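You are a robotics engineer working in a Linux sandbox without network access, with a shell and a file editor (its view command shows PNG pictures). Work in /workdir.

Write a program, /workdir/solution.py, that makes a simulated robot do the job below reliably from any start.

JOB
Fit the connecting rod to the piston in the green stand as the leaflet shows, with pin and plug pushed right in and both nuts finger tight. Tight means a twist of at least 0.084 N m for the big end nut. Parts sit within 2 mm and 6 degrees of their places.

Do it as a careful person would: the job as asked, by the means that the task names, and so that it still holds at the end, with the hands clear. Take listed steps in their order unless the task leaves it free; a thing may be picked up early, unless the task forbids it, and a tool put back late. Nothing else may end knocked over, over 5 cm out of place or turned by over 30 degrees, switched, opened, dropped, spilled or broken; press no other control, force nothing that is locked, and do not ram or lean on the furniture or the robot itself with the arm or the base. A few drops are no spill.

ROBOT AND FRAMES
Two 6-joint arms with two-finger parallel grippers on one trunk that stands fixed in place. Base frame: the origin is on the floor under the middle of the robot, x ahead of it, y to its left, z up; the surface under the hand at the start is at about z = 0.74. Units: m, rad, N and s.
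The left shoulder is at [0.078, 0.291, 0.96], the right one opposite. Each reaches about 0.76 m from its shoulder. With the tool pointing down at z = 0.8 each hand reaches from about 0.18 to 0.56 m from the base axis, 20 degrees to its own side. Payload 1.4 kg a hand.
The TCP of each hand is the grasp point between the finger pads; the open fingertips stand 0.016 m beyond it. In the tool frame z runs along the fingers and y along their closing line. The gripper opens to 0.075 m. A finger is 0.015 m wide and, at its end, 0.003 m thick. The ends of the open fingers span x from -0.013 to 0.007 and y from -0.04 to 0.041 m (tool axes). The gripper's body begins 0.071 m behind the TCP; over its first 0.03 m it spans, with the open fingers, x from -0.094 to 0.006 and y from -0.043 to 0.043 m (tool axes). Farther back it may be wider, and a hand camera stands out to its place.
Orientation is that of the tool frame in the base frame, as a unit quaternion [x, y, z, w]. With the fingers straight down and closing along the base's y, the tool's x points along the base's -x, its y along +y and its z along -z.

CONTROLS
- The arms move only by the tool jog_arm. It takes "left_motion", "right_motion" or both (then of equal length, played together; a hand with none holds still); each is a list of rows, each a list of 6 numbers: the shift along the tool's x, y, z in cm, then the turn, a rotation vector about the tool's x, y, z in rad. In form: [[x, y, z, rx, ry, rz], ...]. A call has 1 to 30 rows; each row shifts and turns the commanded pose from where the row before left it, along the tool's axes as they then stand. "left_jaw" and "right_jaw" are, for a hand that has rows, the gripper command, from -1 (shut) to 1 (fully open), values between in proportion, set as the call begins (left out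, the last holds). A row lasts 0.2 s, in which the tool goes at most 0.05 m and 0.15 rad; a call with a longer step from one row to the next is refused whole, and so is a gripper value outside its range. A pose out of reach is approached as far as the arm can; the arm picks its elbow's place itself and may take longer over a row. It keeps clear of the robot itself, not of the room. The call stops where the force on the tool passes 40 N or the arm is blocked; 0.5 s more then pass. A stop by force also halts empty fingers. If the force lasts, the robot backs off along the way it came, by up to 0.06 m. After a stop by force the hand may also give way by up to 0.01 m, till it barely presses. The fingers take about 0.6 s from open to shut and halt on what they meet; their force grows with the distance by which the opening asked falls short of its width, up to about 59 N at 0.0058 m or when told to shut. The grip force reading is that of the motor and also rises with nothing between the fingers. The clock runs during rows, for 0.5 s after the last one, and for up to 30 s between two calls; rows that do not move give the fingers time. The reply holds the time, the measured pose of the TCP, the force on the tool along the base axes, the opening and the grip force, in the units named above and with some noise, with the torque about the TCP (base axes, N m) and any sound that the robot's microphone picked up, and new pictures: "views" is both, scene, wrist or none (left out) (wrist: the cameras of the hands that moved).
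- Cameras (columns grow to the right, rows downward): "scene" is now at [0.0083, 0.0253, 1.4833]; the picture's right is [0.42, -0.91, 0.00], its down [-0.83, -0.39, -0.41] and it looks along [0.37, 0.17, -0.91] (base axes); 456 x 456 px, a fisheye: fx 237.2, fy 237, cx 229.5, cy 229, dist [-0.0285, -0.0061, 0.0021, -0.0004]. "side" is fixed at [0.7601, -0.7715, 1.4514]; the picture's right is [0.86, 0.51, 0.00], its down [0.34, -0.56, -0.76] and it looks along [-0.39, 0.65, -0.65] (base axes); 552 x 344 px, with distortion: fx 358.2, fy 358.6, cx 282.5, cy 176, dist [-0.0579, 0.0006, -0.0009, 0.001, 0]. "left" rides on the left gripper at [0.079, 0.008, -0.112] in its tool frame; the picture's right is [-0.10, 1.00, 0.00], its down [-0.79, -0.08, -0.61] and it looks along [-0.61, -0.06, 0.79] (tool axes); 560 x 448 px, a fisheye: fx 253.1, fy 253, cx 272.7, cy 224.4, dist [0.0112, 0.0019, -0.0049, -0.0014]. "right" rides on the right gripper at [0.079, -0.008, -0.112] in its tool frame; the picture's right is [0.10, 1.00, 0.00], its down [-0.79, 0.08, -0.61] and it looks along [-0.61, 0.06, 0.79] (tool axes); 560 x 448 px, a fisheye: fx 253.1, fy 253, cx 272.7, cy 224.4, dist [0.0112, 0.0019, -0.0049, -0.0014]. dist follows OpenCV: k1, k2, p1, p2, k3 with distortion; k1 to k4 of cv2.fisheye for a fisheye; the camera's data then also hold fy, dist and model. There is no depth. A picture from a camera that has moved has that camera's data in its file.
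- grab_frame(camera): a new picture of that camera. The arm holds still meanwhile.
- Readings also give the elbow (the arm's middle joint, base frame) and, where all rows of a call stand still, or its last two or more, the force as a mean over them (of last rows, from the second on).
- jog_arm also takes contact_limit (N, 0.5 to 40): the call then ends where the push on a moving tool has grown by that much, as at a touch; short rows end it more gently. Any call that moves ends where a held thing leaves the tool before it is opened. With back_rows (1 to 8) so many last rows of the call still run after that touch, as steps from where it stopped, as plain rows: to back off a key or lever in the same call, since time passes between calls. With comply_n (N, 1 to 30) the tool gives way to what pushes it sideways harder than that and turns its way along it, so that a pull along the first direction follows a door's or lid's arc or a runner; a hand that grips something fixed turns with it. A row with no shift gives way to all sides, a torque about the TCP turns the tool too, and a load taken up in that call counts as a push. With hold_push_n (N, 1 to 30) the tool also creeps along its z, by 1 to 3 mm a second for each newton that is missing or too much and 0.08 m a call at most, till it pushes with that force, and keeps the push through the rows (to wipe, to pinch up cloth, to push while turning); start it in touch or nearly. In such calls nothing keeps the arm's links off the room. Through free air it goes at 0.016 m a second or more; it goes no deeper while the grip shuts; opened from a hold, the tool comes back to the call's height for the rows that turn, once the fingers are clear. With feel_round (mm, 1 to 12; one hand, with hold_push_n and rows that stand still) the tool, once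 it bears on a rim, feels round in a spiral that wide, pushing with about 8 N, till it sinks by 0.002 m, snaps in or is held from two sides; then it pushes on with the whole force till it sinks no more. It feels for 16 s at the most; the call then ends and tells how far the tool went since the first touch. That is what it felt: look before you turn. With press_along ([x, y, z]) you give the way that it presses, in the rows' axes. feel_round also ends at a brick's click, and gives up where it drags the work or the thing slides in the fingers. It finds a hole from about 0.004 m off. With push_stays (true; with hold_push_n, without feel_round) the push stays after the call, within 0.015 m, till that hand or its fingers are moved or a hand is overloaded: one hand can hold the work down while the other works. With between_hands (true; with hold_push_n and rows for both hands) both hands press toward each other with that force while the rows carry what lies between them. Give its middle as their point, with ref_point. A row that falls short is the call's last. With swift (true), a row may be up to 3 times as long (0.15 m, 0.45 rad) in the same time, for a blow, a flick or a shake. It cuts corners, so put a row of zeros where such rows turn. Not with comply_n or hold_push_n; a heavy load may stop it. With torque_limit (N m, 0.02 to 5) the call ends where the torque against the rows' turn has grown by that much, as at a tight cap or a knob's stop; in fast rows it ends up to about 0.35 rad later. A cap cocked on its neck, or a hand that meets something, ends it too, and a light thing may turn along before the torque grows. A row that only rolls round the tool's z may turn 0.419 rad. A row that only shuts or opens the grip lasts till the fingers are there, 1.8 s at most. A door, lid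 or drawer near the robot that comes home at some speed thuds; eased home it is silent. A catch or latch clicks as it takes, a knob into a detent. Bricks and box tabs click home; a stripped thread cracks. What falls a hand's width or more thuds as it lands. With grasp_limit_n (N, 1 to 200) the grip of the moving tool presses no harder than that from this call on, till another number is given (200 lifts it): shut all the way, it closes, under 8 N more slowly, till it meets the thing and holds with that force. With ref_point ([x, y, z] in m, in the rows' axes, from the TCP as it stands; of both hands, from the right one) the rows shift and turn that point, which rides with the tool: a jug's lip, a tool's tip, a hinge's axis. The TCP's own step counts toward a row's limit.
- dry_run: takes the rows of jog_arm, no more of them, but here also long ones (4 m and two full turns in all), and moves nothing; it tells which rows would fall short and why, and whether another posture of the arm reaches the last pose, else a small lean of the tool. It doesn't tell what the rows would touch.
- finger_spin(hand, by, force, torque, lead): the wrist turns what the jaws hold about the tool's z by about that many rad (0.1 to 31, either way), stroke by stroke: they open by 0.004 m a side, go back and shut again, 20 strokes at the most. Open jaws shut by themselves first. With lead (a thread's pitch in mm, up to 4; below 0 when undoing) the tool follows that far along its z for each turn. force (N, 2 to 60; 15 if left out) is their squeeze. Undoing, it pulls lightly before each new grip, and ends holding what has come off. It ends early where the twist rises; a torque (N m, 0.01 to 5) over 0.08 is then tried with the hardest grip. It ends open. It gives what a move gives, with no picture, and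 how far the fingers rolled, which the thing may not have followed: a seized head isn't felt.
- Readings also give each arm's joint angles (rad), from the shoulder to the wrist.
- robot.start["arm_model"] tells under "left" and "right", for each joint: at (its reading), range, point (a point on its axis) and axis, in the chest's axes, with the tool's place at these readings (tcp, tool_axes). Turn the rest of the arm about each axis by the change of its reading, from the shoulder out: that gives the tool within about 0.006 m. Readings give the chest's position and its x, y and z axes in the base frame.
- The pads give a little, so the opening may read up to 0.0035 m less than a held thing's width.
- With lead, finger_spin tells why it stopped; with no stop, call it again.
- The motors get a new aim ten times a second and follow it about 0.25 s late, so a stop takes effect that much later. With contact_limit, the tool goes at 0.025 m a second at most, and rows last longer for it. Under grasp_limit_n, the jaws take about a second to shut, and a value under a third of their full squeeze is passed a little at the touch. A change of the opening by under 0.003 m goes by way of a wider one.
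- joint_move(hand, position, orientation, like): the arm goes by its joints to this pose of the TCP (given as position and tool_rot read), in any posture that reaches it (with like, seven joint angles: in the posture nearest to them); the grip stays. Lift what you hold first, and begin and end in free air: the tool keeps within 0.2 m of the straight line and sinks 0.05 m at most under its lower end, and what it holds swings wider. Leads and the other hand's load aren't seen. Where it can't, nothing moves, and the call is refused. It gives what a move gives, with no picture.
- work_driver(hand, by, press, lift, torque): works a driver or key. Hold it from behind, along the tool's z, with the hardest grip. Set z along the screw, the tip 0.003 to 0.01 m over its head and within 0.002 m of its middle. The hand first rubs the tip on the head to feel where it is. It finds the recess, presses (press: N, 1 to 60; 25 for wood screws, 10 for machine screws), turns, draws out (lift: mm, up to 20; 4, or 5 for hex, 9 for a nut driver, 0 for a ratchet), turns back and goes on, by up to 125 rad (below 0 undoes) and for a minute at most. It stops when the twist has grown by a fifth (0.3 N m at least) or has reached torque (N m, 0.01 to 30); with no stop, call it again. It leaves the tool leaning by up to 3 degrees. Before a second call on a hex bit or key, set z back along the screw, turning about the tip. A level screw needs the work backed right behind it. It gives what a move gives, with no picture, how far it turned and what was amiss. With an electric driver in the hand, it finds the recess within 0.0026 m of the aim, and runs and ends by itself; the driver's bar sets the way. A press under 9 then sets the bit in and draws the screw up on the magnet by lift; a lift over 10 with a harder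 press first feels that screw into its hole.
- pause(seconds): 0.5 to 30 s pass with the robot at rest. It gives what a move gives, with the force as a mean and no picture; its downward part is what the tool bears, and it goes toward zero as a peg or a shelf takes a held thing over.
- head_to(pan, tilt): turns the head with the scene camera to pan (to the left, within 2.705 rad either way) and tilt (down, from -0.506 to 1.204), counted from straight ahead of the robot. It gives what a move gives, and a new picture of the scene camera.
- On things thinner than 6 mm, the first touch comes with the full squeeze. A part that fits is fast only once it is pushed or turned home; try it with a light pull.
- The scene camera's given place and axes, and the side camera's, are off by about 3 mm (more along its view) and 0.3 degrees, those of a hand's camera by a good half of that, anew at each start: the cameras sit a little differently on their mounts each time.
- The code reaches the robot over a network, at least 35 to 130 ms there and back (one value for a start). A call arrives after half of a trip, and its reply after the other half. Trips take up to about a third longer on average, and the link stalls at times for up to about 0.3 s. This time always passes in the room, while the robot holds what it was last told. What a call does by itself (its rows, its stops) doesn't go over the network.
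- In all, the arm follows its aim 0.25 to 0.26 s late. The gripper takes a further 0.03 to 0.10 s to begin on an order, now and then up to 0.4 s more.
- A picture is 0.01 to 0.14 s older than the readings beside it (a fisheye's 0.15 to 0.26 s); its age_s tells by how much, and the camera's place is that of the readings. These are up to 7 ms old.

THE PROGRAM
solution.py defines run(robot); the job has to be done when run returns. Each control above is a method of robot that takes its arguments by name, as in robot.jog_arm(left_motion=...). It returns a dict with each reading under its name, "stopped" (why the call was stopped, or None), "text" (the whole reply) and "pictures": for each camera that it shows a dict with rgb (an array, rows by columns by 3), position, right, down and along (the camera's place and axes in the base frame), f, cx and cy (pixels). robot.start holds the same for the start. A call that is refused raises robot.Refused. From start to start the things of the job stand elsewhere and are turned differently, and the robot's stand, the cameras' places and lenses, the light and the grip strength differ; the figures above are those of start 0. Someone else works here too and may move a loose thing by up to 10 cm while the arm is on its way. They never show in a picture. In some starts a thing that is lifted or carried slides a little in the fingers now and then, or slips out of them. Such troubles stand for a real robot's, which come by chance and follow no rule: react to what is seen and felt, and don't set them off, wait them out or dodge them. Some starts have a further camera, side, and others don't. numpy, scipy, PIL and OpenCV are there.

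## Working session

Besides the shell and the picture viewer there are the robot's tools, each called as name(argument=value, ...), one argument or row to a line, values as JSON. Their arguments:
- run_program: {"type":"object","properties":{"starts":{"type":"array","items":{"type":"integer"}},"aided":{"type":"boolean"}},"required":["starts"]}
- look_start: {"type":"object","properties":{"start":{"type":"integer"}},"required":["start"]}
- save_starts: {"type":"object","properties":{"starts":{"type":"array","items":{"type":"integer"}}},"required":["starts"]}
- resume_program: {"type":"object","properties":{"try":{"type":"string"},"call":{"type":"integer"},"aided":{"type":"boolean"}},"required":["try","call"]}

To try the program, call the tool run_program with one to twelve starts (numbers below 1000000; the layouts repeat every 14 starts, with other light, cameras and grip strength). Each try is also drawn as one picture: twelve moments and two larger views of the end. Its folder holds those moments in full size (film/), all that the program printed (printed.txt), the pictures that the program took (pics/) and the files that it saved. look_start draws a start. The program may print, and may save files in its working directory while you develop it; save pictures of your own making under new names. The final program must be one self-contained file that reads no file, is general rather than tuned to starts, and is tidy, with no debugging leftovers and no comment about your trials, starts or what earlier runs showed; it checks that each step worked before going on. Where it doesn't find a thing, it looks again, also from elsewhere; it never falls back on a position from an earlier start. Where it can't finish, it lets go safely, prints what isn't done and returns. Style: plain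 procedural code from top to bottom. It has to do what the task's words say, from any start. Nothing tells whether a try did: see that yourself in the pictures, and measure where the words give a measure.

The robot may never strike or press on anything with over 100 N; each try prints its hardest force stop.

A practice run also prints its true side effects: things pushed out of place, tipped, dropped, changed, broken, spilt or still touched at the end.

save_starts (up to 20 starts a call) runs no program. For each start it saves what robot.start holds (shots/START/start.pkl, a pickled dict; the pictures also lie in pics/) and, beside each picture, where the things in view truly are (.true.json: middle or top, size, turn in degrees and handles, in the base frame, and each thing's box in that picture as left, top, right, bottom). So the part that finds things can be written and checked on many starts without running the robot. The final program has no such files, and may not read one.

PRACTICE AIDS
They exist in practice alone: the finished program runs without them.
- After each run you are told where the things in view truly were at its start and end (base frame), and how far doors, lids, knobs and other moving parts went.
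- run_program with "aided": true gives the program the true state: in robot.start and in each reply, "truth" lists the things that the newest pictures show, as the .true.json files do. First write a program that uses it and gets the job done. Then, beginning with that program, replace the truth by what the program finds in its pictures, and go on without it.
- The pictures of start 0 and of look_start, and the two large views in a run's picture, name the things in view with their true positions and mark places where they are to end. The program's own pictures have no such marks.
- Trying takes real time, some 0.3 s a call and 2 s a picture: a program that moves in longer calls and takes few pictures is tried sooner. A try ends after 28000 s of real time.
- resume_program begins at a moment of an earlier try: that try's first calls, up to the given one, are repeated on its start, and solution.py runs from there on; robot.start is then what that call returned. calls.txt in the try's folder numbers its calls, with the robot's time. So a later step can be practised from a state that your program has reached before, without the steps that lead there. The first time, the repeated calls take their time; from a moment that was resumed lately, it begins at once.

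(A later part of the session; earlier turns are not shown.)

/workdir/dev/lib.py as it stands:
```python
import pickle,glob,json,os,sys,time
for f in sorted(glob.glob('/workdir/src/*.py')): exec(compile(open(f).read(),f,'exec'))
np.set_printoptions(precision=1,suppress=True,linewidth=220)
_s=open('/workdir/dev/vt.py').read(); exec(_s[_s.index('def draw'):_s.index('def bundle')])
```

```bash
cd /workdir; cat src/20_mesh.py src/40_vision.py; cat dev/practice.py dev/x5.py dev/ed.py dev/build.sh
```

```text
# ---------------------------------------------------------------- meshes

def loft(rings, paint, closed=False):
    """A solid whose skin runs through a row of equal polygons (mm): its triangles and its edges."""
    rings = np.asarray(rings, float) * MM
    n, m = rings.shape[:2]
    corners = rings.reshape(-1, 3)
    faces = [[i * m + j, i * m + (j + 1) % m, (i + 1) % n * m + (j + 1) % m, (i + 1) % n * m + j]
             for i in range(n if closed else n - 1) for j in range(m)]
    if not closed:
        faces += [list(range(m))[::-1], list(range((n - 1) * m, n * m))]
    owner = np.array([k for k, f in enumerate(faces) for _ in f[2:]])
    tri = corners[[[f[0], f[i], f[i + 1]] for f in faces for i in range(1, len(f) - 1)]]
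    area = np.cross(tri[:, 1] - tri[:, 0], tri[:, 2] - tri[:, 0]) * np.sign(np.linalg.det(tri).sum())
    normal = np.zeros((len(faces), 3))
    np.add.at(normal, owner, area / MM ** 2)
    normal = unit(normal)
    sides = {}
    for k, f in enumerate(faces):
        for a, b in zip(f, f[1:] + f[:1]):
            sides.setdefault((min(a, b), max(a, b)), []).append(k)
    return dict(tri=tri, normal=normal[owner], sign=np.sign((area * normal[owner]).sum(1)),
                tri_paint=np.full(len(tri), paint), edge=corners[list(sides)],
                flanks=normal[list(sides.values())], paint=np.full(len(sides), paint))


def join(*solids):
    return {key: np.concatenate([s[key] for s in solids]) for key in solids[0]}


def placed(solid, T):
    return dict(solid, tri=apply(T, solid["tri"]), edge=apply(T, solid["edge"]),
                normal=solid["normal"] @ T[:3, :3].T, flanks=solid["flanks"] @ T[:3, :3].T)


def plate(outline, x0, x1, paint):
    """An outline in y and z, drawn out along x."""
    return loft([[(x, y, z) for y, z in outline] for x in (x0, x1)], paint)


def cuboid(x, y, z, paint):
    return plate([(y[0], z[0]), (y[1], z[0]), (y[1], z[1]), (y[0], z[1])], *x, paint)


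def round_z(profile, paint, at=(0, 0), n=24):
    """A profile in radius and z, turned about an upright axis."""
    return loft([[(at[0] + r * np.cos(a), at[1] + r * np.sin(a), z) for r, z in profile]
                 for a in np.arange(n) * 2 * np.pi / n], paint, closed=True)


def round_x(profile, paint, half=0):
    """A profile in radius and x, turned about x: all round, or its upper (1) or lower (-1) half."""
    angles = np.linspace(0, half * np.pi, 17) if half else np.arange(24) * np.pi / 12
    return loft([[(x, r * np.cos(a), r * np.sin(a)) for r, x in profile] for a in angles], paint, closed=not half)


def tube(inner, outer, start, end):
    return [(inner, start), (outer, start), (outer, end), (inner, end)]


def hexagon(flats, z0, z1, paint, at=(0, 0), phase=0.0):
    r = flats / np.sqrt(3)
    return loft([[(at[0] + r * np.cos(a), at[1] + r * np.sin(a), z) for a in phase + np.arange(6) * np.pi / 3]
                 for z in (z0, z1)], paint)


def mirrored(half):
    return half + [(-y, z) for y, z in half[::-1]]


# ---------------------------------------------------------------- cameras

def make_view(picture, camera_pose):
    """A picture with the pose of its camera; 'masks' lists meshes that hide things in it."""
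    image = picture["rgb"].astype(np.float32)
    fine = image - cv2.GaussianBlur(image, (0, 0), 1.5)
    grain = 1.5 * np.median(np.abs(fine[image.sum(2) > 60]))
    return dict(image=image, grain=max(grain, 0.7), T=camera_pose, masks=[], dist=np.array(picture["dist"]),
                focal=np.array([picture["f"], picture["fy"]]), centre=np.array([picture["cx"], picture["cy"]]))


def stated_pose(picture):
    return pose(square(np.array([picture["right"], picture["down"], picture["along"]]).T), picture["position"])


def fisheye(view, angle):
    k, a2 = view["dist"], angle ** 2
    return 1 + a2 * (k[0] + a2 * (k[1] + a2 * (k[2] + a2 * k[3])))


def project(view, points):
    p = (points - view["T"][:3, 3]) @ view["T"][:3, :3]
    r = np.hypot(p[..., 0], p[..., 1]) + 1e-12
    angle = np.minimum(np.arctan2(r, p[..., 2]), 1.4)
    return p[..., :2] * (angle * fisheye(view, angle) / r)[..., None] * view["focal"] + view["centre"]


def rays(view, pixels):
    d = (pixels - view["centre"]) / view["focal"]
    angle = r = np.minimum(norm(d), 1.3)
    for _ in range(4):
        angle = r / fisheye(view, angle)
    local = np.concatenate([unit(d) * np.sin(angle)[..., None], np.cos(angle)[..., None]], -1)
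    return local @ view["T"][:3, :3].T


def on_level(view, pixels, z):
    """Where the pixels' rays meet a level plane."""
    d, eye = rays(view, pixels), view["T"][:3, 3]
    return eye + d * ((z - eye[2]) / np.minimum(d[..., 2], -1e-3))[..., None]


def in_frame(view, pixels, border=4):
    size = np.array(view["image"].shape[1::-1])
    inside = ((pixels > border) & (pixels < size - 1 - border)).all(-1)
    return inside & (norm((pixels - view["centre"]) / view["focal"]) < 1.04)


def lookup(image, pixels):
    pixels = pixels.astype(np.float32)
    return cv2.remap(image, pixels[..., 0], pixels[..., 1], cv2.INTER_LINEAR, borderMode=cv2.BORDER_REPLICATE)


# ---------------------------------------------------------------- fitting meshes to the edges in pictures

def hidden(eye, points, solid, slack=0.4 * MM):
    """Which points the solid hides from the eye."""
    corners = solid["tri"] - eye
    volume = np.linalg.det(corners)
    front = ((corners[:, 0] * solid["normal"]).sum(1) < 0) & (np.abs(volume) > 1e-13)
    corners = corners[front]
    dual = np.cross(corners[:, [1, 2, 0]], corners[:, [2, 0, 1]]) / volume[front, None, None]
    sight = points - eye
    sight = (sight - slack * unit(sight)).T
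    a, b, c = (dual[:, i] @ sight for i in range(3))
    return solid["sign"][front] @ ((a > 0) & (b > 0) & (c > 0) & (a + b + c > 1)) > 0


def edge_samples(view, solid, masks=(), spacing=3.0):
    """Points on the visible edges of a placed solid, with each edge's outward normal in the picture."""
    eye = view["T"][:3, 3]
    facing = np.einsum("efk,ek->ef", solid["flanks"], eye - solid["edge"].mean(1)) > 0
    rim = facing[:, 0] != facing[:, 1]
    crease = facing.all(1) & ((solid["flanks"][:, 0] * solid["flanks"][:, 1]).sum(1) < 0.85)
    chosen = np.flatnonzero((rim | crease) & (solid["paint"] != UNSEEN))
    ends = project(view, solid["edge"][chosen])
    length = norm(ends[:, 1] - ends[:, 0]) + 1e-6
    run = np.cumsum(length)
    marks = np.arange(spacing / 2, run[-1], spacing)
    which = np.searchsorted(run, marks)
    index, share = chosen[which], 1 - (run[which] - marks) / length[which]
    a, b = solid["edge"][index, 0], solid["edge"][index, 1]
    point = a + share[:, None] * (b - a)
    lifted = point + 0.05 * MM * unit(solid["flanks"][index].sum(1))
    pixel = project(view, point)
    normal = unit(project(view, point + 0.1 * MM * unit(b - a)) - pixel)[:, ::-1] * [1, -1]
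    normal *= np.where(((project(view, lifted) - pixel) * normal).sum(1) < 0, -1, 1)[:, None]
    keep = in_frame(view, pixel)
    for other in (solid, *masks, *view["masks"]):
        keep[keep] = ~hidden(eye, lifted[keep], other)
    found = dict(point=point, pixel=pixel, normal=normal, rim=rim[index], paint=solid["paint"][index],
                 index=index, share=share)
    return {key: value[keep] for key, value in found.items()}


def edge_offsets(view, samples, reach):
    """For each sample, how far along its normal the picture has an edge, and how clear that is (0 to 1)."""
    normal, step = samples["normal"], 0.5
    offsets = np.arange(-reach - 1.5, reach + 1.6, step)
    line = samples["pixel"][:, None] + offsets[:, None] * normal[:, None]
    tangent = (normal[:, ::-1] * [1, -1])[:, None]
    profile = sum(lookup(view["image"], line + side * tangent) for side in (-1.2, 0, 1.2)) / 3
    profile = profile ** 2 / (2 * profile.mean((1, 2), keepdims=True) + 2)
    slope = profile[:, 3:] - profile[:, :-3]
    grey = slope.mean(2, keepdims=True)
    slope = np.sqrt(grey[..., 0] ** 2 + 3 * ((slope - grey) ** 2).mean(2))
    before, here, after = slope[:, :-2], slope[:, 1:-1], slope[:, 2:]
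    offsets = (offsets[3:] + offsets[:-3])[1:-1] / 2
    clear = here ** 2 / (here ** 2 + (2 + 2 * view["grain"]) ** 2)
    merit = ((here >= before) & (here > after)) * clear * here ** 0.3 * np.exp(-(offsets / reach) ** 2)
    best = (np.arange(len(merit)), merit.argmax(1))
    peak = 0.5 * (after - before)[best] / np.maximum((2 * here - before - after)[best], 1e-6)
    return offsets[best[1]] + step * np.clip(peak, -0.5, 0.5), clear[best] ** 2 * (merit[best] > 0)


def crowded(samples):
    """Samples with another edge so near that the picture blurs the two into one."""
    apart = samples["pixel"][None] - samples["pixel"][:, None]
    normal = samples["normal"]
    across = np.abs((apart * normal[:, None]).sum(2))
    return ((across > 0.6) & (across < 2.8) & (norm(apart) < 3.2) & (np.abs(normal @ normal.T) > 0.9)).any(1)


def pixel_rates(view, samples, about):
    """How far each sample moves along its normal (px) as its solid is nudged about a point."""
    point, normal = samples["point"], samples["normal"]
    rate = np.stack([((project(view, point + 1e-5 * e) - samples["pixel"]) * normal).sum(1) for e in np.eye(3)], 1)
    return np.hstack([rate, np.cross(point - about, rate)]) / 1e-5


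def edge_terms(view, solid, masks, reach):
    """Samples of a placed solid, their offsets to the picture's edges (px), and their weights."""
    samples = edge_samples(view, solid, masks, spacing=2.0 if reach < 3 else 3.0)
    if "only" in view:
        keep = samples["rim"] & (samples["paint"] == view["only"])
        samples = {key: value[keep] for key, value in samples.items()}
    if not len(samples["point"]):
        return samples, np.zeros(0), np.zeros(0)
    offset, clear = edge_offsets(view, samples, reach)
    trust = np.where(crowded(samples), 0.15, 1.0) * np.where(samples["rim"], 1.0, 0.5)
    samples["match"] = np.sqrt(clear) * np.exp(-0.5 * (offset / 0.7) ** 2)
    samples["trust"] = trust
    return samples, offset, clear * trust


def fit(views, solid, guess, covariance, masks=(), reaches=(7, 5, 4, 3, 2.5, 2, 2), begin=None):
    """The pose of a solid, near the guess, that lays its edges on those in the views.

    Returns the pose, the information that the pictures hold about it, and the share of edges that match."""
    T = guess if begin is None else begin
    stiffness = np.linalg.inv(covariance)
    for reach in reaches:
        here = placed(solid, T)
        terms = [(view, *edge_terms(view, here, masks, reach)) for view in views]
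        terms = [t for t in terms if len(t[2])]
        if sum(len(t[2]) for t in terms) < 8:
            return guess, np.zeros((6, 6)), 0.0
        rates = np.vstack([pixel_rates(view, samples, T[:3, 3]) for view, samples, _, _ in terms])
        offset, weight = (np.concatenate([t[i] for t in terms]) for i in (2, 3))
        step = np.zeros(6)
        for scale in reach * np.array([0.6, 0.4, 0.25, 0.25]):
            w = weight / (1 + ((offset - rates @ step) / scale) ** 2) ** 2 / (0.3 * reach) ** 2
            information = rates.T @ (rates * w[:, None])
            step = np.linalg.solve(information + stiffness, rates.T @ (w * offset) + stiffness @ between(T, guess))
        T = nudge(T, step)
    match, trust = (np.concatenate([t[1][key] for t in terms]) for key in ("match", "trust"))
    return T, information, float(match @ trust / trust.sum())


def search(view, solid, guess, covariance, masks):
    """Like fit, from several beginnings where the guess may be many pixels off."""
    middle = apply(guess, solid["edge"].mean((0, 1)))
    pixel = project(view, middle)
    rates = (project(view, middle + 1e-4 * np.eye(3)) - pixel).T / 1e-4 @ carried(middle - guess[:3, 3])[:3]
    doubt = np.sqrt(np.linalg.eigvalsh(rates @ covariance @ rates.T)[-1])
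    masks = [m for m in masks if overlap(view, placed(solid, guess), m, 3 * doubt + 8)]
    if doubt < 2.5:
        return fit([view], solid, guess, covariance, masks, reaches=(5, 4, 3, 2.5, 2, 2))
    steps = likely_shifts(view, edge_samples(view, placed(solid, guess), masks), int(min(3 * doubt, 60)))
    fits = [fit([view], solid, guess, covariance, masks, begin=swung(view, guess, pixel, step)) for step in steps]
    return max(fits, key=lambda f: f[2] - 0.004 * between(guess, f[0]) @ np.linalg.solve(covariance, between(guess, f[0])))


def overlap(view, a, b, border):
    a, b = project(view, a["edge"][:, 0]), project(view, b["edge"][:, 0])
    return (a.min(0) < b.max(0) + border).all() and (b.min(0) < a.max(0) + border).all()


def edge_maps(view):
    """For each of six directions, how clearly the picture has an edge across it."""
    if "edges" not in view:
        image = cv2.GaussianBlur(view["image"], (0, 0), 0.8)
        dx, dy = (cv2.Sobel(image, cv2.CV_32F, *order) / 8 for order in ((1, 0), (0, 1)))
        xx, xy, yy = (dx * dx).sum(2), (dx * dy).sum(2), (dy * dy).sum(2)
        floor = 3 * (1 + view["grain"]) ** 2
        view["edges"] = [cv2.GaussianBlur(np.float32((np.cos(a) * (xx - yy) + np.sin(a) * 2 * xy) / (xx + yy + floor)),
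                                          (0, 0), 1.0) for a in np.arange(6) * np.pi / 3]
    return view["edges"]


def gathered(shade, pixels, weights, reach):
    """For each shift up to the reach, what the weighted pixels gather from a one-channel image."""
    spots = np.round(pixels).astype(int)
    low = spots.min(0)
    stamp = np.zeros(np.ptp(spots, axis=0)[::-1] + 1, np.float32)
    np.add.at(stamp, tuple((spots - low).T[::-1]), weights)
    size = np.array(stamp.shape[::-1]) + 2 * reach
    patch = cv2.warpAffine(shade, np.c_[np.eye(2), reach - low], tuple(map(int, size)), flags=cv2.INTER_NEAREST)
    return cv2.matchTemplate(patch, stamp, cv2.TM_CCORR)


def likely_shifts(view, samples, reach):
    """No shift, and the two shifts (px) that lay the samples best on the picture's edges."""
    sector = np.round(np.arctan2(*samples["normal"].T[::-1]) / (np.pi / 6)).astype(int) % 6
    total = np.zeros((2 * reach + 1,) * 2, np.float32)
    for i in np.unique(sector):
        total += gathered(edge_maps(view)[i], samples["pixel"][sector == i], 1.0, reach)
    steps = [np.zeros(2)]
    for _ in range(2):
        at = cv2.minMaxLoc(total)[3]
        cv2.circle(total, at, 6, -1e9, -1)
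        steps += [np.subtract(at, reach)] * int(norm(np.subtract(at, reach)) > 3)
    return steps


def swung(view, T, pixel, step):
    """T swung about the camera so that what showed at a pixel shows a step away."""
    a, b = rays(view, np.array([pixel, pixel + step]))
    return turn(unit(np.cross(a, b)) * np.arccos(min(a @ b, 1)), view["T"][:3, 3]) @ T


import pickle, time, os, copy
np.set_printoptions(precision=1, suppress=True, linewidth=200)
DEV = dict(n=0, t0=time.time(), truth={}, clock=0)
def log(*a):
    with open('log.txt', 'a') as f: print('[%d %.0fs %.0fs]' % (DEV['n'], DEV['clock'], time.time() - DEV['t0']), *a, file=f)
def state(job): return copy.deepcopy({k: v for k, v in job.items() if k != 'robot'})
class Spy:
    def __init__(s, robot): s.r = robot; s.start = robot.start; s.Refused = robot.Refused
    def __getattr__(s, name):
        def call(**kw):
            r = getattr(s.r, name)(**kw); DEV['n'] += 1
            if 'clock' in r: DEV['clock'] = r['clock']; DEV['last'] = r
            if 'clock' in r and 'job' in DEV: trace(DEV['job'], name, kw, r)
            if r.get('truth'): DEV['truth'] = r['truth']
            if r.get('pictures') and 'job' in DEV:
                pickle.dump(dict(pictures=r['pictures'], truth=r.get('truth'), job=state(DEV['job'])), open('p%04d.pkl' % DEV['n'], 'wb'))
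            extra = [l for l in r['text'].split('\n') if not l.startswith(('left_', 'right_', 'clock', 'chest', 'head pan', 'left joints allow', 'right joints allow', 'stops so far')) and l] if name != 'grab_frame' and name != 'head_to' else []
            if r['stopped'] or extra: log('NOTE', name, r['stopped'], ' | '.join(extra)[:300])
            return r
        return call
_make_job = make_job
def make_job(robot):
    DEV['job'] = _make_job(Spy(robot)); return DEV['job']
def checkpoint(job, name):
    pickle.dump(dict(state(job), n=DEV['n']), open('ck_%d.pkl' % DEV['n'], 'wb')); log('CHECKPOINT', name)
_search = search
def search(view, solid, guess, cov, masks):
    r = _search(view, solid, guess, cov, masks)
    log('  fit', [k for k in MESH if MESH[k] is solid], '%.2f' % r[2], between(guess, r[0]) * 1e3)
    return r
_trim = trim
def trim(job, arm, point, target, *a, **k):
    n = DEV['n']; r = _trim(job, arm, point, target, *a, **k); log('  trim', r, DEV['n'] - n, (apply(tool_at(arm), point) - target) * 1e3); return r
def restore(robot, path):
    job = make_job(robot) if 'arm_model' in robot.start and len(robot.start.get('pictures', ())) > 2 else dict(robot=Spy(robot))
    job.update(pickle.load(open('/workdir/runs/' + path, 'rb'))); DEV['job'] = job; DEV['n'] = job.pop('n', 0)
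    for h in HANDS: job[h].setdefault('friction', np.zeros((2, 6)))
    job.setdefault('fallen', [])
    if 'tried' not in job: job.update(tried=[], bringer={}); job['furniture'].append((shift(z=960), ((-200, -450, -185), (178, 450, -95))))
    for h, s in (('left', [-1, 1, 1, 1, -1, -1]), ('right', [1] * 6)):
        if 'sense' not in job[h]: job[h].update(sense=np.array(s), zeros=[np.array([0, 0, -.24, .24, -s[4] * np.pi / 2, 0])] * 5)
    return job
def lag(arm): return 'lag %s' % (arm['lag'] * 1e3)


def truth(job, word):
    word = dict(rod='conn', pin='gud').get(word, word.split()[0])
    return [(t['centre'], t['yaw'], t['tilt']) for t in DEV['truth'] if word in t['name']]
def force(arm):
    r = DEV['last']; return np.array(r.get(arm['hand'] + '_mean force', r[arm['hand'] + '_ft_force']))
import traceback
def guarded(f):
    def run(robot):
        try: f(robot)
        except Exception: log(traceback.format_exc())
    return run
def trace(job, name, kw, r):
    h = DEV['hand'] = next((k.split('_')[0] for k in kw if k.endswith('_motion')), DEV.get('hand', 'left'))
    if 'stand' not in job.get('at', ()): return
    arm = job[h]; m = motor_angles(dict(arm, zeros=list(arm['zeros'])), r); e = ideal_joints(arm, arm['command'])[0] - m; q = m - windup(arm, m, e)[0]; T = inv(job['at']['stand']) @ tool_at(arm, q)
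    f = lambda v, p='%.0f': ' '.join(p % x for x in v)
    with open('trace.txt', 'a') as o:
        print(DEV['n'], name[0] + str(len(kw.get(h + '_motion', ''))), h[0], 'tip', f(apply(T, TIP) * 1e3, '%.1f'), '| dq', f((q - arm['q']) * 1e3), '| e', f(e * 1e3),
              '| g %.1f %.0f' % (r[h + '_finger_gap'] * 1e3, r[h + '_finger_force']), '| F', f(r.get(h + '_mean force', r[h + '_ft_force'])), file=o)
run = guarded(run)
def sub(f,a,b):
    f='/workdir/'+f; s=open(f).read(); assert s.count(a)==1,(f,a,s.count(a)); open(f,'w').write(s.replace(a,b))
def redef(f,name,text):
    """replace a top-level function"""
    import re
    f='/workdir/'+f; s=open(f).read(); m=re.search(r'^def %s\(.*?(?=^\S|\Z)'%name,s,re.S|re.M); assert m,name
    open(f,'w').write(s[:m.start()]+(text.strip('\n')+'\n\n\n' if text.strip() else '')+s[m.end():])
#!/bin/bash
cd /workdir; cat src/*.py "$@" > solution.py; python3 -c "import ast;ast.parse(open('solution.py').read())" && wc -l solution.py
```

```bash
cd /workdir; cat dev/pv.py; grep -v "fit \[\|survey\|mount\|trim True\|  back\|  work" runs/028_start6/log.txt | cut -c1-170 | sed -n 1,140p
```

```text
# usage: pv.py dir n [n...] [names=a,b] [zoom=name] [raw=1]: overlays of beliefs
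exec(open('/workdir/dev/lib.py').read())
log=print
o=dict(a.split('=') for a in sys.argv if '=' in a); A=[a for a in sys.argv[1:] if '=' not in a]
ims=[]; size=tuple(map(int,o.get('size','600x500').split('x')))
for n in A:
    if 'start' in n: d=n; continue
    P=pickle.load(open(f'runs/{d}/p{int(n):04d}.pkl','rb')); job=P['job']
    hand=[h for h in P['pictures']][0]; pic=P['pictures'][hand]
    if hand=='scene': v=make_view(pic,stated_pose(pic))
    else:
        arm=job[hand]; v=make_view(pic,None); v['arm']=arm; aimed(job,v)
        for nm in o.get('sight','').split(','):
            if nm=='held': sight_held(job,v,spread(1.5,[2,5,2]))
            elif nm: sight(job,v,nm.replace('_',' '))
        aimed(job,v)
    names=[x.replace('_',' ') for x in o.get('names','stand').split(',')]
    box=None
    if 'zoom' in o:
        if o['zoom']=='all': box=[0,0,*v['image'].shape[1::-1]]
        else:
            z=o['zoom'].replace('_',' '); px=project(v,placed(MESH[kind(z)],where(job,z))['edge'][:,0]); m=float(o.get('m',25)); box=[*(px.min(0)-m),*(px.max(0)+m)]
    sol=[placed(MESH[kind(x)],where(job,x)) for x in names]
    if 'raw' in o: sol=[placed(MESH['nut'],shift(0,0,5000))]
    ims.append(draw(v,sol,box=box,size=size,flip=hand!='scene'))
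sheet(ims,int(o.get('cols',2)))
[51 114s 179s] CHECKPOINT cal
[55 130s 198s] recognise rod 2 0.7341202401833653
[55 130s 200s] plan rod left 1.9 [-0.2  1.   0.1  0.3] []
[62 146s 216s]   shut 18.0 [-0.2  0.5 -0.4]
[63 149s 220s] grasp rod left 18.0 [0.2 0.  0.4 0.  0.  0. ]
[73 178s 252s] recognise rod 2 0.8738237117513676
[73 178s 252s] plan rod right 0.4 None 0.44867121023530104
[78 188s 263s]   shut 18.3 [ 1.9  0.6 -0.9]
[79 190s 267s] grasp rod right 18.3 [-1.9  0.   0.9  0.   0.   0. ]
[80 190s 269s] CHECKPOINT rod
[86 204s 295s] near [ 0.6  0.1 34.8] [ 0.1 -0.2 -0.2] lag [  0.1 -22.6 -19.8 -51.6   9.9  -1.6]
[88 208s 299s] enter 0 0 [ 0.4 -0.3 24.9]
[99 222s 322s]   trim False 9 [1.3 0.5 2.8]
[100 224s 325s] enter 0 0 [ 3.7 -1.1 15. ]
[107 238s 348s] enter 2 0 [ 1.6 -0.1 12.5]
[115 254s 369s] in_work rod True [-1.  -0.6 -2.1] [-0.   0.4 -0.3] [([0.57, 0.0, 0.852], 90.0, 0)]
[115 254s 369s] CHECKPOINT rodin
[115 254s 369s] CHECKPOINT roddone
[118 263s 379s] recognise block 2 0.7042256359644798
[120 269s 387s] recognise block 2 0.9025096110880695
[120 269s 388s] plan pin right 0.6 None 0.5917975036133476
[129 286s 403s]   shut 18.3 [ 0.4  0.4 -0.1]
[133 291s 409s]   shut 14.6 [-0.3 -1.1 -1. ]
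[134 294s 414s] grasp pin right 14.6 [0.3 0.  1.  0.  0.  0. ]
[135 294s 417s] CHECKPOINT pin
[140 301s 430s] near [-55.1  -0.8  -3.6] [-0.5 -0.   0.2] lag [ -0.1  -7.5  -2.1 -18.8   1.3  -2.2]
[153 314s 449s] enter 0 0 [-45.8  -0.2   0. ]
[164 335s 484s] in_work pin True [-22.6   0.2  -0.3] [ 0.  -0.2 -0.1] [([0.547, -0.001, 0.786], -90.0, 90)]
[164 335s 484s] CHECKPOINT pinin
[178 356s 506s] CHECKPOINT pindone
[181 364s 515s] recognise block 2 0.9300747294858629
[181 364s 515s] plan plug right 0.4 None 0.36381082611861715
[189 380s 530s]   shut 14.3 [-0.3 -0.6  0.3]
[190 383s 533s] grasp plug right 14.3 [ 0.3  0.  -0.3  0.   0.   0. ]
[191 383s 535s] CHECKPOINT plug
[196 390s 547s] near [-22.1   1.5   1.3] [0.  0.1 0. ] lag [ -1.1  -4.4   5.9 -15.6   1.8  -2.8]
[199 394s 551s] enter 0 0 [-15.2   0.2   1. ]
[208 408s 576s] in_work plug True [-4.3  0.4 -0.1] [ 0.  -0.1 -0.5] [([0.547, 0.0, 0.786], -91.0, 92)]
[208 408s 576s]   copper 0.9564614
[208 408s 576s] CHECKPOINT plugin
[218 425s 598s] poked -1.8020048338378327
[220 429s 604s] in_work plug True [0.8 0.  0.1] [-0.  0. -0.] [([0.551, 0.0, 0.786], -90.0, 89)]
[220 429s 604s]   copper 0.90437543
[220 429s 604s] CHECKPOINT plugdone
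[222 435s 613s] recognise shell 16 0.9360428073922608
[222 435s 613s] plan shell right 1.4 None 1.4123675352453713
[231 453s 632s]   shut 38.699999999999996 [-0.4 -0.9  0.1]
[232 456s 635s] grasp shell right 38.699999999999996 [ 0.4  0.  -0.1  0.   0.   0. ]
[233 456s 636s] CHECKPOINT shell
[238 465s 651s] near [ 0.3  0.1 17.1] [-0.1  0.6 -0.1] lag [ -0.1 -10.2  -3.3  -2.2  -0.   -1.8]
[239 467s 653s] enter 0 0 [-0.3 -0.4  8.2]
[243 473s 660s] in_work shell True [ 0.1 -0.2  0.2] [-0.6  0.1 -0.4] [([0.57, 0.0, 0.881], 90.0, 1)]
[243 473s 660s] CHECKPOINT shellin
[243 473s 660s] CHECKPOINT shelldone
[247 488s 676s] recognise cap 2 0.9082779749918777
[247 488s 676s] plan cap left 0.6 None 0.5739772068383984
[252 500s 686s]   shut 66.0 [-0.9  0.6 -0. ]
[253 502s 691s] grasp cap left 66.0 [0.9 0.  0.  0.  0.  0. ]
[254 502s 693s] CHECKPOINT cap
[259 512s 713s] near [-0.5  0.  46.1] [ 0.2  0.3 -0.2] lag [  0.1 -15.8 -10.2 -19.1  -6.2  -3.1]
[261 515s 719s] enter 0 0 [-0.5  0.3 28.5]
[271 532s 756s] in_work cap True [-0.1 -0.   0.4] [ 0.3 -0.7 -0.5] [([0.57, 0.0, 0.903], 90.0, 0)]
[271 532s 756s] CHECKPOINT capin
[271 532s 756s] CHECKPOINT capdone
[274 544s 767s] recognise nut 1 16 0.7619286618381169
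[274 544s 767s] plan nut 1 right 0.6 None 0.564141486368719
[281 556s 780s]   shut 12.1 [-0.6 -0.8 -0.7]
[282 559s 782s] grasp nut 1 right 12.1 [0.6 0.  0.7 0.  0.  0. ]
[283 559s 784s] CHECKPOINT nut 1
[288 568s 798s] near [ 1.2 -0.4 27.8] [ 0.3 -0.4 -0.1] lag [-0.2  1.5  0.1 -1.2  0.3  0. ]
[290 571s 801s] enter 0 0 [ 0.5  0.1 17.1]
[296 581s 818s] in_work nut 1 True [ 0.1 -0.1  8.2] [-0.4  0.6 31.3] [([0.58, -0.169, 0.746], -106.0, 0), ([0.57, 0.026, 0.929], -178.0, 0)]
[296 581s 818s] CHECKPOINT nut 1in
[296 581s 818s] strokes 120 62 0.29051173235580574
[302 599s 837s] in_work nut 1 True [ 0.  -0.7  7.7] [  0.   -0.5 -29.4] [([0.58, -0.169, 0.746], -106.0, 0), ([0.57, 0.026, 0.929], -178.0, 0)]
[303 605s 848s]   stroke [12.4] [ 0.8  0.7 -0.7 -1.4 12.6  9.2]
[305 616s 867s]   stroke [12.4] [ 0.9  1.8 -0.5 -1.4 13.1  7. ]
[307 627s 885s]   stroke [12.4] [ 0.4  0.5 -4.4  6.8 15.9  9.9]
[309 638s 904s]   stroke [12.4] [ 0.2  0.9  0.4 -2.2 15.  11.1]
[311 644s 913s] in_work nut 1 True [-0.  -0.5  6.2] [-0.7 -0.2 30.1] [([0.58, -0.169, 0.746], -106.0, 0), ([0.57, 0.026, 0.927], 61.0, 0)]
[312 650s 924s]   stroke [12.4] [ 0.5 -0.6  0.3 -3.2 11.7  5.6]
[314 660s 943s]   stroke [12.4] [ 0.3 -1.7 -0.2 -4.  19.9  5.9]
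[316 671s 962s]   stroke [12.4] [-0.7 -2.3 -0.6  1.2  9.9  3.4]
[318 682s 983s]   stroke [12.4] [ 1.   0.9 -1.6 -0.3 21.5  8.7]
[320 688s 993s] in_work nut 1 True [-0.  -0.4  4.6] [ 0.5  0.8 29.7] [([0.58, -0.169, 0.746], -106.0, 0), ([0.57, 0.026, 0.926], -59.0, 0)]
[321 693s 1004s]   stroke [12.4] [ 0.3 -1.3  0.8 -8.4 16.   5.2]
[323 704s 1023s]   stroke [12.1] [ 0.5  0.1 -0.9 -2.6 13.1  5.9]
[325 715s 1044s]   stroke [12.1] [-0.2 -1.8  0.3 -4.7  8.9  3.5]
[327 726s 1062s]   stroke [12.1] [-0.3 -1.4 -0.8 -0.1 12.4  5.2]
[329 731s 1074s] in_work nut 1 True [-0.  -0.7  2.6] [-0.1 -0.4 29.7] [([0.58, -0.169, 0.746], -106.0, 0), ([0.57, 0.026, 0.924], -179.0, 0)]
[330 737s 1085s]   stroke [12.1] [ 0.8 -0.2  0.1 -2.4 12.8  5.4]
[333 749s 1111s]   stroke [12.4] [ 0.2  0.1 -4.7 13.2 18.2  8.1]
[335 760s 1135s]   stroke [12.1] [ 0.4 -1.5 -0.6  0.9 17.9  7.6]
[337 771s 1159s]   stroke [12.1] [ 0.3 -0.1 -1.   2.4 14.4  8. ]
[339 777s 1170s] in_work nut 1 True [ 0.1 -0.4  1.1] [ 0.1 -0.5 29.5] [([0.58, -0.169, 0.746], -106.0, 0), ([0.57, 0.026, 0.922], 61.0, 0)]
[342 786s 1190s]   stroke [12.1 12.1 12.1] [ 0.  -1.1 -0.3 -3.9  7.6  4.4]
[346 799s 1220s]   stroke [12.1 12.1 12.4] [ 0.3  0.3 -1.5  2.6 18.2 10.1]
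[350 814s 1246s]   stroke [12.7 13.3 13.9] [ 0.9 -3.8 -2.2  0.4 10.3  1.9]
[355 829s 1272s]   stroke [13.  13.  13.9] [ 0.8 -3.3 -1.  -4.6  8.4  5.6]
[357 834s 1282s] in_work nut 1 True [-0.  -0.   0.2] [-0.2  0.4  5.2] [([0.58, -0.169, 0.746], -106.0, 0), ([0.57, 0.026, 0.921], 155.0, 0)]
[358 837s 1286s] CHECKPOINT nut 1done
[361 848s 1297s] recognise nut 2 16 0.7960610532937276
[361 848s 1297s] plan nut 2 right 0.6 None 0.5837577027490692
[369 861s 1311s]   shut 12.1 [ 0.6 -1.1  0.1]
[370 864s 1315s] grasp nut 2 right 12.1 [-0.6  0.  -0.1  0.   0.   0. ]
[371 864s 1316s] CHECKPOINT nut 2
[376 872s 1330s] near [ 1.4 -1.9 23.3] [-0.  -0.3 -0.5] lag [ 0.1 -6.6  0.7 -0.3 -5.6 -1.5]
[378 875s 1333s] enter 0 0 [-0.5  0.6  8.9]
[382 879s 1342s] in_work nut 2 True [-0.1  0.3  8.4] [-0.8  1.1 26.6] [([0.57, -0.026, 0.929], -122.0, 0), ([0.57, 0.026, 0.921], 155.0, 0)]
[382 879s 1342s] CHECKPOINT nut 2in
[382 879s 1342s] strokes 120 56 0.08352904643549364
[387 888s 1354s] in_work nut 2 True [1.  0.  7.5] [ 0.3 -0.1 28.7] [([0.57, -0.026, 0.929], -121.0, 0), ([0.57, 0.026, 0.921], 156.0, 0)]
[393 899s 1372s]   stroke [12.4] [-0.2  0.2 -1.  -0.6 11.2 13.4]
[397 913s 1395s]   stroke [12.4] [ 0.9  0.2 -0.4 -4.3  4.8  9.2]
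[401 927s 1416s]   stroke [12.4] [ 0.3  0.5 -2.6 -7.   9.3  9. ]
[405 940s 1440s]   stroke [12.7] [ 0.4 -1.1 -3.5 -0.5  8.3  8. ]
[407 945s 1449s] in_work nut 2 True [ 1.  -0.4  6.4] [ 2.4 -0.4 28.1] [([0.57, -0.026, 0.927], 122.0, 0), ([0.57, 0.026, 0.921], 156.0, 0)]
[415 959s 1467s]   stroke [12.1] [ 0.1  0.6  1.2 -9.9  2.3  9.6]
[417 970s 1488s]   stroke [12.4] [ -2.9   2.7  -4.2 -12.6  18.7  13.8]
[422 984s 1511s]   stroke [12.4] [ 2.7 -0.3 -2.3 -5.9  3.9  6.2]
[425 996s 1532s]   stroke [12.4] [ 1.9 -1.3 -1.6 -2.5  3.9  3.5]
[427 1002s 1541s] in_work nut 2 True [ 0.2 -0.1  4.5] [ 0.1  1.2 22.4] [([0.57, -0.026, 0.926], 3.0, 0), ([0.57, 0.026, 0.921], 156.0, 0)]
[431 1010s 1556s]   stroke [12.4] [-0.5 -0.3 -3.8 -8.4 16.1  7.7]
[433 1021s 1572s]   stroke [0.] [ 1.2 11.3 -7.8 33.9 -1.9 19.2]
[436 1029s 1589s] in_work nut 2 True [ 0.6 -0.7  4.6] [ 0.9 -1.3 34.7] [([0.57, -0.026, 0.925], -110.0, 0), ([0.57, 0.026, 0.921], 156.0, 0)]
[436 1029s 1589s] CHECKPOINT nut 2in
[436 1029s 1589s] strokes 120 56 0.08055111749047289
[441 1037s 1600s] in_work nut 2 True [ 0.7 -0.2  4.1] [  1.3   1.4 -18.6] [([0.57, -0.026, 0.925], -110.0, 0), ([0.57, 0.026, 0.921], 156.0, 0)]
[443 1045s 1612s]   stroke [12.1] [  1.4  -0.6   0.8 -14.   -0.8   6.7]
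[445 1056s 1633s]   stroke [12.4] [ 0.5  1.1 -4.5 -4.5  9.7  4. ]
[449 1068s 1651s]   stroke [12.1] [ 0.9  0.4 -0.3 -9.8 -2.9  4.7]
[452 1080s 1668s]   stroke [12.1] [ -0.2   2.6  -2.2 -10.2   2.1   5.9]
[454 1086s 1678s] in_work nut 2 True [0.8 0.1 3.3] [ 2.9  2.2 16.9] [([0.57, -0.026, 0.923], 122.0, 0), ([0.57, 0.026, 0.921], 156.0, 0)]
[457 1094s 1692s]   stroke [12.1] [ -0.2   0.8  -1.7 -11.8   4.3  10. ]
[465 1111s 1721s]   stroke [12.1] [  0.5   0.5   4.2 -17.9 -12.3   3.5]
[471 1126s 1745s]   stroke [12.1] [  1.2   0.4   2.3 -22.3  -7.5   3.9]
[474 1138s 1764s]   stroke [0.] [-0.7 10.8 -8.3 22.4  5.2 21.1]
[477 1146s 1780s] in_work nut 2 True [ 0.2 -0.3 -0.1] [  0.4  -0.4 -12.8] [([0.57, -0.026, 0.922], 78.0, 0), ([0.57, 0.026, 0.921], 156.0, 0)]
[477 1146s 1780s] CHECKPOINT nut 2in
[477 1146s 1780s] strokes 120 62 0.33390815655059974
```

```bash
cd /workdir; ls runs/028_start6/p01[89]*.pkl runs/028_start6/p02[0-2]*; python3 dev/pv.py 028_start6 181 183 186 191 names=plug zoom=plug m=45 raw=1 size=600x500 cols=2
```

```text
runs/028_start6/p0181.pkl
runs/028_start6/p0183.pkl
runs/028_start6/p0186.pkl
runs/028_start6/p0191.pkl
runs/028_start6/p0194.pkl
runs/028_start6/p0196.pkl
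runs/028_start6/p0208.pkl
runs/028_start6/p0220.pkl
runs/028_start6/p0222.pkl
runs/028_start6/p0225.pkl
runs/028_start6/p0228.pkl
```

View /workdir/v/a.png

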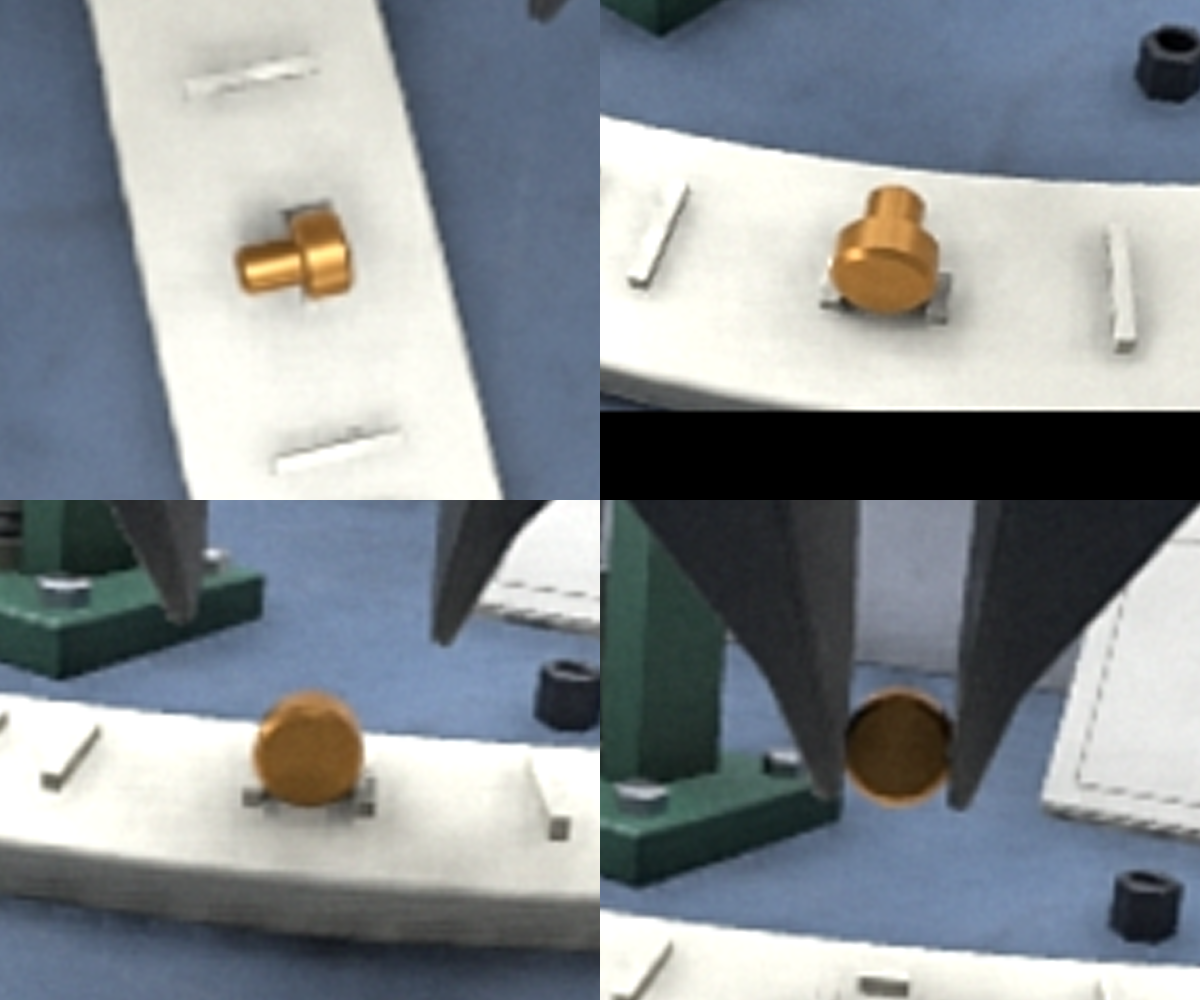

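```bash
cd /workdir; for s in 1 7; do echo == $s; grep -v "fit \[\|survey\|mount\|  back" runs/028_start$s/log.txt | cut -c1-130 | sed -n '/CHECKPOINT rod$/,/roddone/p' | head -60; done; echo == 3;  grep -v "fit \[\|mount\|trim True\|  back" runs/028_start3/log.txt | cut -c1-130 | head -60
```

```text
== 1
[85 203s 277s] CHECKPOINT rod
[91 216s 299s] near [-0.6  3.2 36.1] [ 0.4 -0.2 -0.3] lag [ -2.9 -21.5 -16.4 -56.3   7.5  -5.2]
[92 217s 301s]   trim True 1 [ 0.2  0.5 -0.3]
[93 219s 303s] enter 0 0 [ 0.5  0.2 24.9]
[94 220s 305s]   work 0.5 0 [0.7 0.2 2.8]
[95 224s 311s]   work 2 1 [ -0.9 -11.9  -8.2]
[98 227s 317s]   trim True 3 [ 0.7 -0.6 -0.3]
[99 228s 319s] enter 0 0 [ 1.3 -0.4 16.8]
[100 230s 322s]   work 1 0 [ 1.3 -0.6  2.9]
[101 232s 324s]   work 1 0 [ 1.3 -0.7  2.9]
[102 235s 329s]   work 4 1 [ 1.3 -1.2  2.7]
[103 238s 334s]   work 6 1.5 [-0.2 -3.1 -2.1]
[104 240s 338s]   work 1 0 [-1.4 -1.6  4.2]
[105 242s 340s]   work 1 0 [-1.1 -2.2 -0.3]
[110 249s 349s] in_work rod True [-0.9 -0.4 -1.9] [-0.   0.1 -0.5] [([0.57, 0.0, 0.852], 90.0, 0)]
[110 249s 349s] CHECKPOINT rodin
[110 249s 349s] CHECKPOINT roddone
== 7
[82 178s 248s] CHECKPOINT rod
[86 187s 264s] slid? 0.6541049975225037 0.7078396525105509 [-7.8  0.3 -1.1 -2.5 86.8 -1.7]
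[88 191s 272s] near [ 1.8 -0.7 36.5] [ 0.1 -0.3  0. ] lag [  0.2 -22.8 -17.6 -54.3  -7.2  -4.5]
[89 193s 273s]   trim True 1 [-0.7  0.1 -2.3]
[90 194s 275s] enter 0 0 [ 0.  -0.2 25.3]
[91 196s 279s]   work 0.5 0 [0.1 0.1 3.3]
[92 199s 285s]   work 2 1 [-5.6  6.9 -8.2]
[95 202s 290s]   trim True 3 [ 0.4 -0.2  1.8]
[96 204s 293s] enter 0 0 [-0.  -0.  11.6]
[97 206s 295s]   work 1 0 [-0.1  0.2  1.3]
[98 209s 301s]   work 4 1 [0.6 1.9 1.3]
[99 212s 305s]   work 6 1.5 [-0.  -1.4  0.6]
[100 214s 308s]   work 1 0 [ 0.3 -0.2  7.3]
[101 218s 313s]   work 4 1 [ 0.4 -0.5  8.1]
[102 221s 319s]   work 6 1.5 [0.3 0.  8. ]
[107 228s 328s] in_work rod True [-0.3 -0.2 -1.1] [-0.   0.4  1.1] [([0.62, 0.15, 0.852], 90.0, 0)]
[107 228s 328s] CHECKPOINT rodin
[107 228s 328s] CHECKPOINT roddone
== 3
[10 15s 27s] survey block 2 0 [ 388.3 -423.8  740. ]
[10 15s 28s] survey rod 1 0 [ 719.6 -280.1  749.3]
[10 15s 28s] survey shell 1 0 [ 496.5 -245.1  760. ]
[10 15s 28s] survey cap 2 0 [528.5 -84.7 740. ]
[10 15s 28s] survey nut 1 4 0 [ 514.2 -489.8  740. ]
[10 15s 28s] survey nut 2 3 0 [ 586.3 -472.5  740. ]
[54 109s 174s] CHECKPOINT cal
[56 116s 183s] recognise rod 2 0.6281712018263831
[56 116s 184s] plan rod right 4.5 [-0.4  0.8  0.5  0.4] []
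[62 127s 198s]   shut 25.8 [-4.7  2.8 -0.4]
[63 131s 202s] NOTE jog_arm stopped in row 12 (right hand): the held thing left the tool; the commanded pose is now the measured o
[64 132s 203s] SLIPPED rod
[68 138s 212s] recognise rod 1 0.3662189525677752
[72 148s 224s] survey block 2 2 [ 388.3 -423.8  740. ]
[72 148s 225s] survey rod 0 0 [ 742.1 -273.5  749.3]
[72 148s 225s] survey shell 1 1 [ 496.5 -245.1  760. ]
[72 148s 225s] survey cap 3 1 [528.5 -84.7 740. ]
[72 148s 225s] survey nut 1 5 1 [ 514.2 -489.8  740. ]
[72 148s 225s] survey nut 2 4 1 [ 586.3 -472.5  740. ]
[74 156s 236s] recognise rod 2 0.691177825364272
[74 156s 237s] plan rod right 4.6 [-0.5  0.6  0.6  0.4] []
[79 167s 250s]   shut 26.0 [-3.9  2.3  0.4]
[80 170s 254s] grasp rod right 25.3 [ 3.9  0.  -0.4  0.   0.   0. ]
[81 175s 260s] NOTE jog_arm stopped in row 19 (right hand): the held thing left the tool; the commanded pose is now the measured o
[82 176s 262s] SLIPPED rod
[86 182s 271s] recognise rod 0 0.0
[89 189s 282s] survey block 2 2 [ 388.3 -423.8  740. ]
[89 189s 283s] survey rod 0 0 [ 421.5 -207.2  749.3]
[89 189s 283s] survey shell 1 1 [ 496.5 -245.1  760. ]
[89 189s 283s] survey cap 4 0 [493.8 -74.8 740. ]
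[89 189s 283s] survey nut 1 3 1 [ 514.2 -489.8  740. ]
[89 189s 283s] survey nut 2 2 1 [ 586.3 -472.5  740. ]
[92 200s 298s] recognise rod 2 0.298699908989036
[96 211s 312s] survey block 2 2 [ 388.3 -423.8  740. ]
[96 211s 313s] survey rod 0 0 [ 421.5 -207.2  749.3]
[96 211s 313s] survey shell 1 1 [ 496.5 -245.1  760. ]
[96 211s 313s] survey cap 2 1 [493.8 -74.8 740. ]
[96 211s 313s] survey nut 1 4 1 [ 514.2 -489.8  740. ]
[96 211s 313s] survey nut 2 3 1 [ 586.3 -472.5  740. ]
[99 220s 325s] recognise rod 2 0.21999964608957892
[103 230s 337s] survey block 2 2 [ 388.3 -423.8  740. ]
[103 230s 338s] survey rod 0 0 [ 421.5 -207.2  749.3]
[103 230s 338s] survey shell 1 1 [ 496.5 -245.1  760. ]
[103 230s 338s] survey cap 4 1 [493.8 -74.8 740. ]
[103 230s 338s] survey nut 1 4 1 [ 514.2 -489.8  740. ]
[103 230s 339s] survey nut 2 3 1 [ 586.3 -472.5  740. ]
[105 237s 347s] recognise rod 1 0.15431344422767848
[107 242s 354s] recognise rod 2 0.2847317993757101
[109 249s 362s] recognise rod 0 0.0
[112 259s 375s] recognise rod 1 0.2563887773018705
[114 267s 384s] recognise rod 0 0.0
[117 276s 394s] recognise rod 1 0.1254222663168833
[120 288s 406s] recognise rod 0 0.0
[122 294s 416s] recognise rod 0 0.0
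[125 304s 429s] recognise rod 0 0.0
[127 310s 436s] recognise rod 0 0.0
[130 319s 447s] recognise rod 0 0.0
[133 328s 457s] recognise rod 1 0.09774511886035418
[136 338s 470s] recognise rod 1 0.12193226643663777
[139 348s 481s] recognise rod 0 0.0
```

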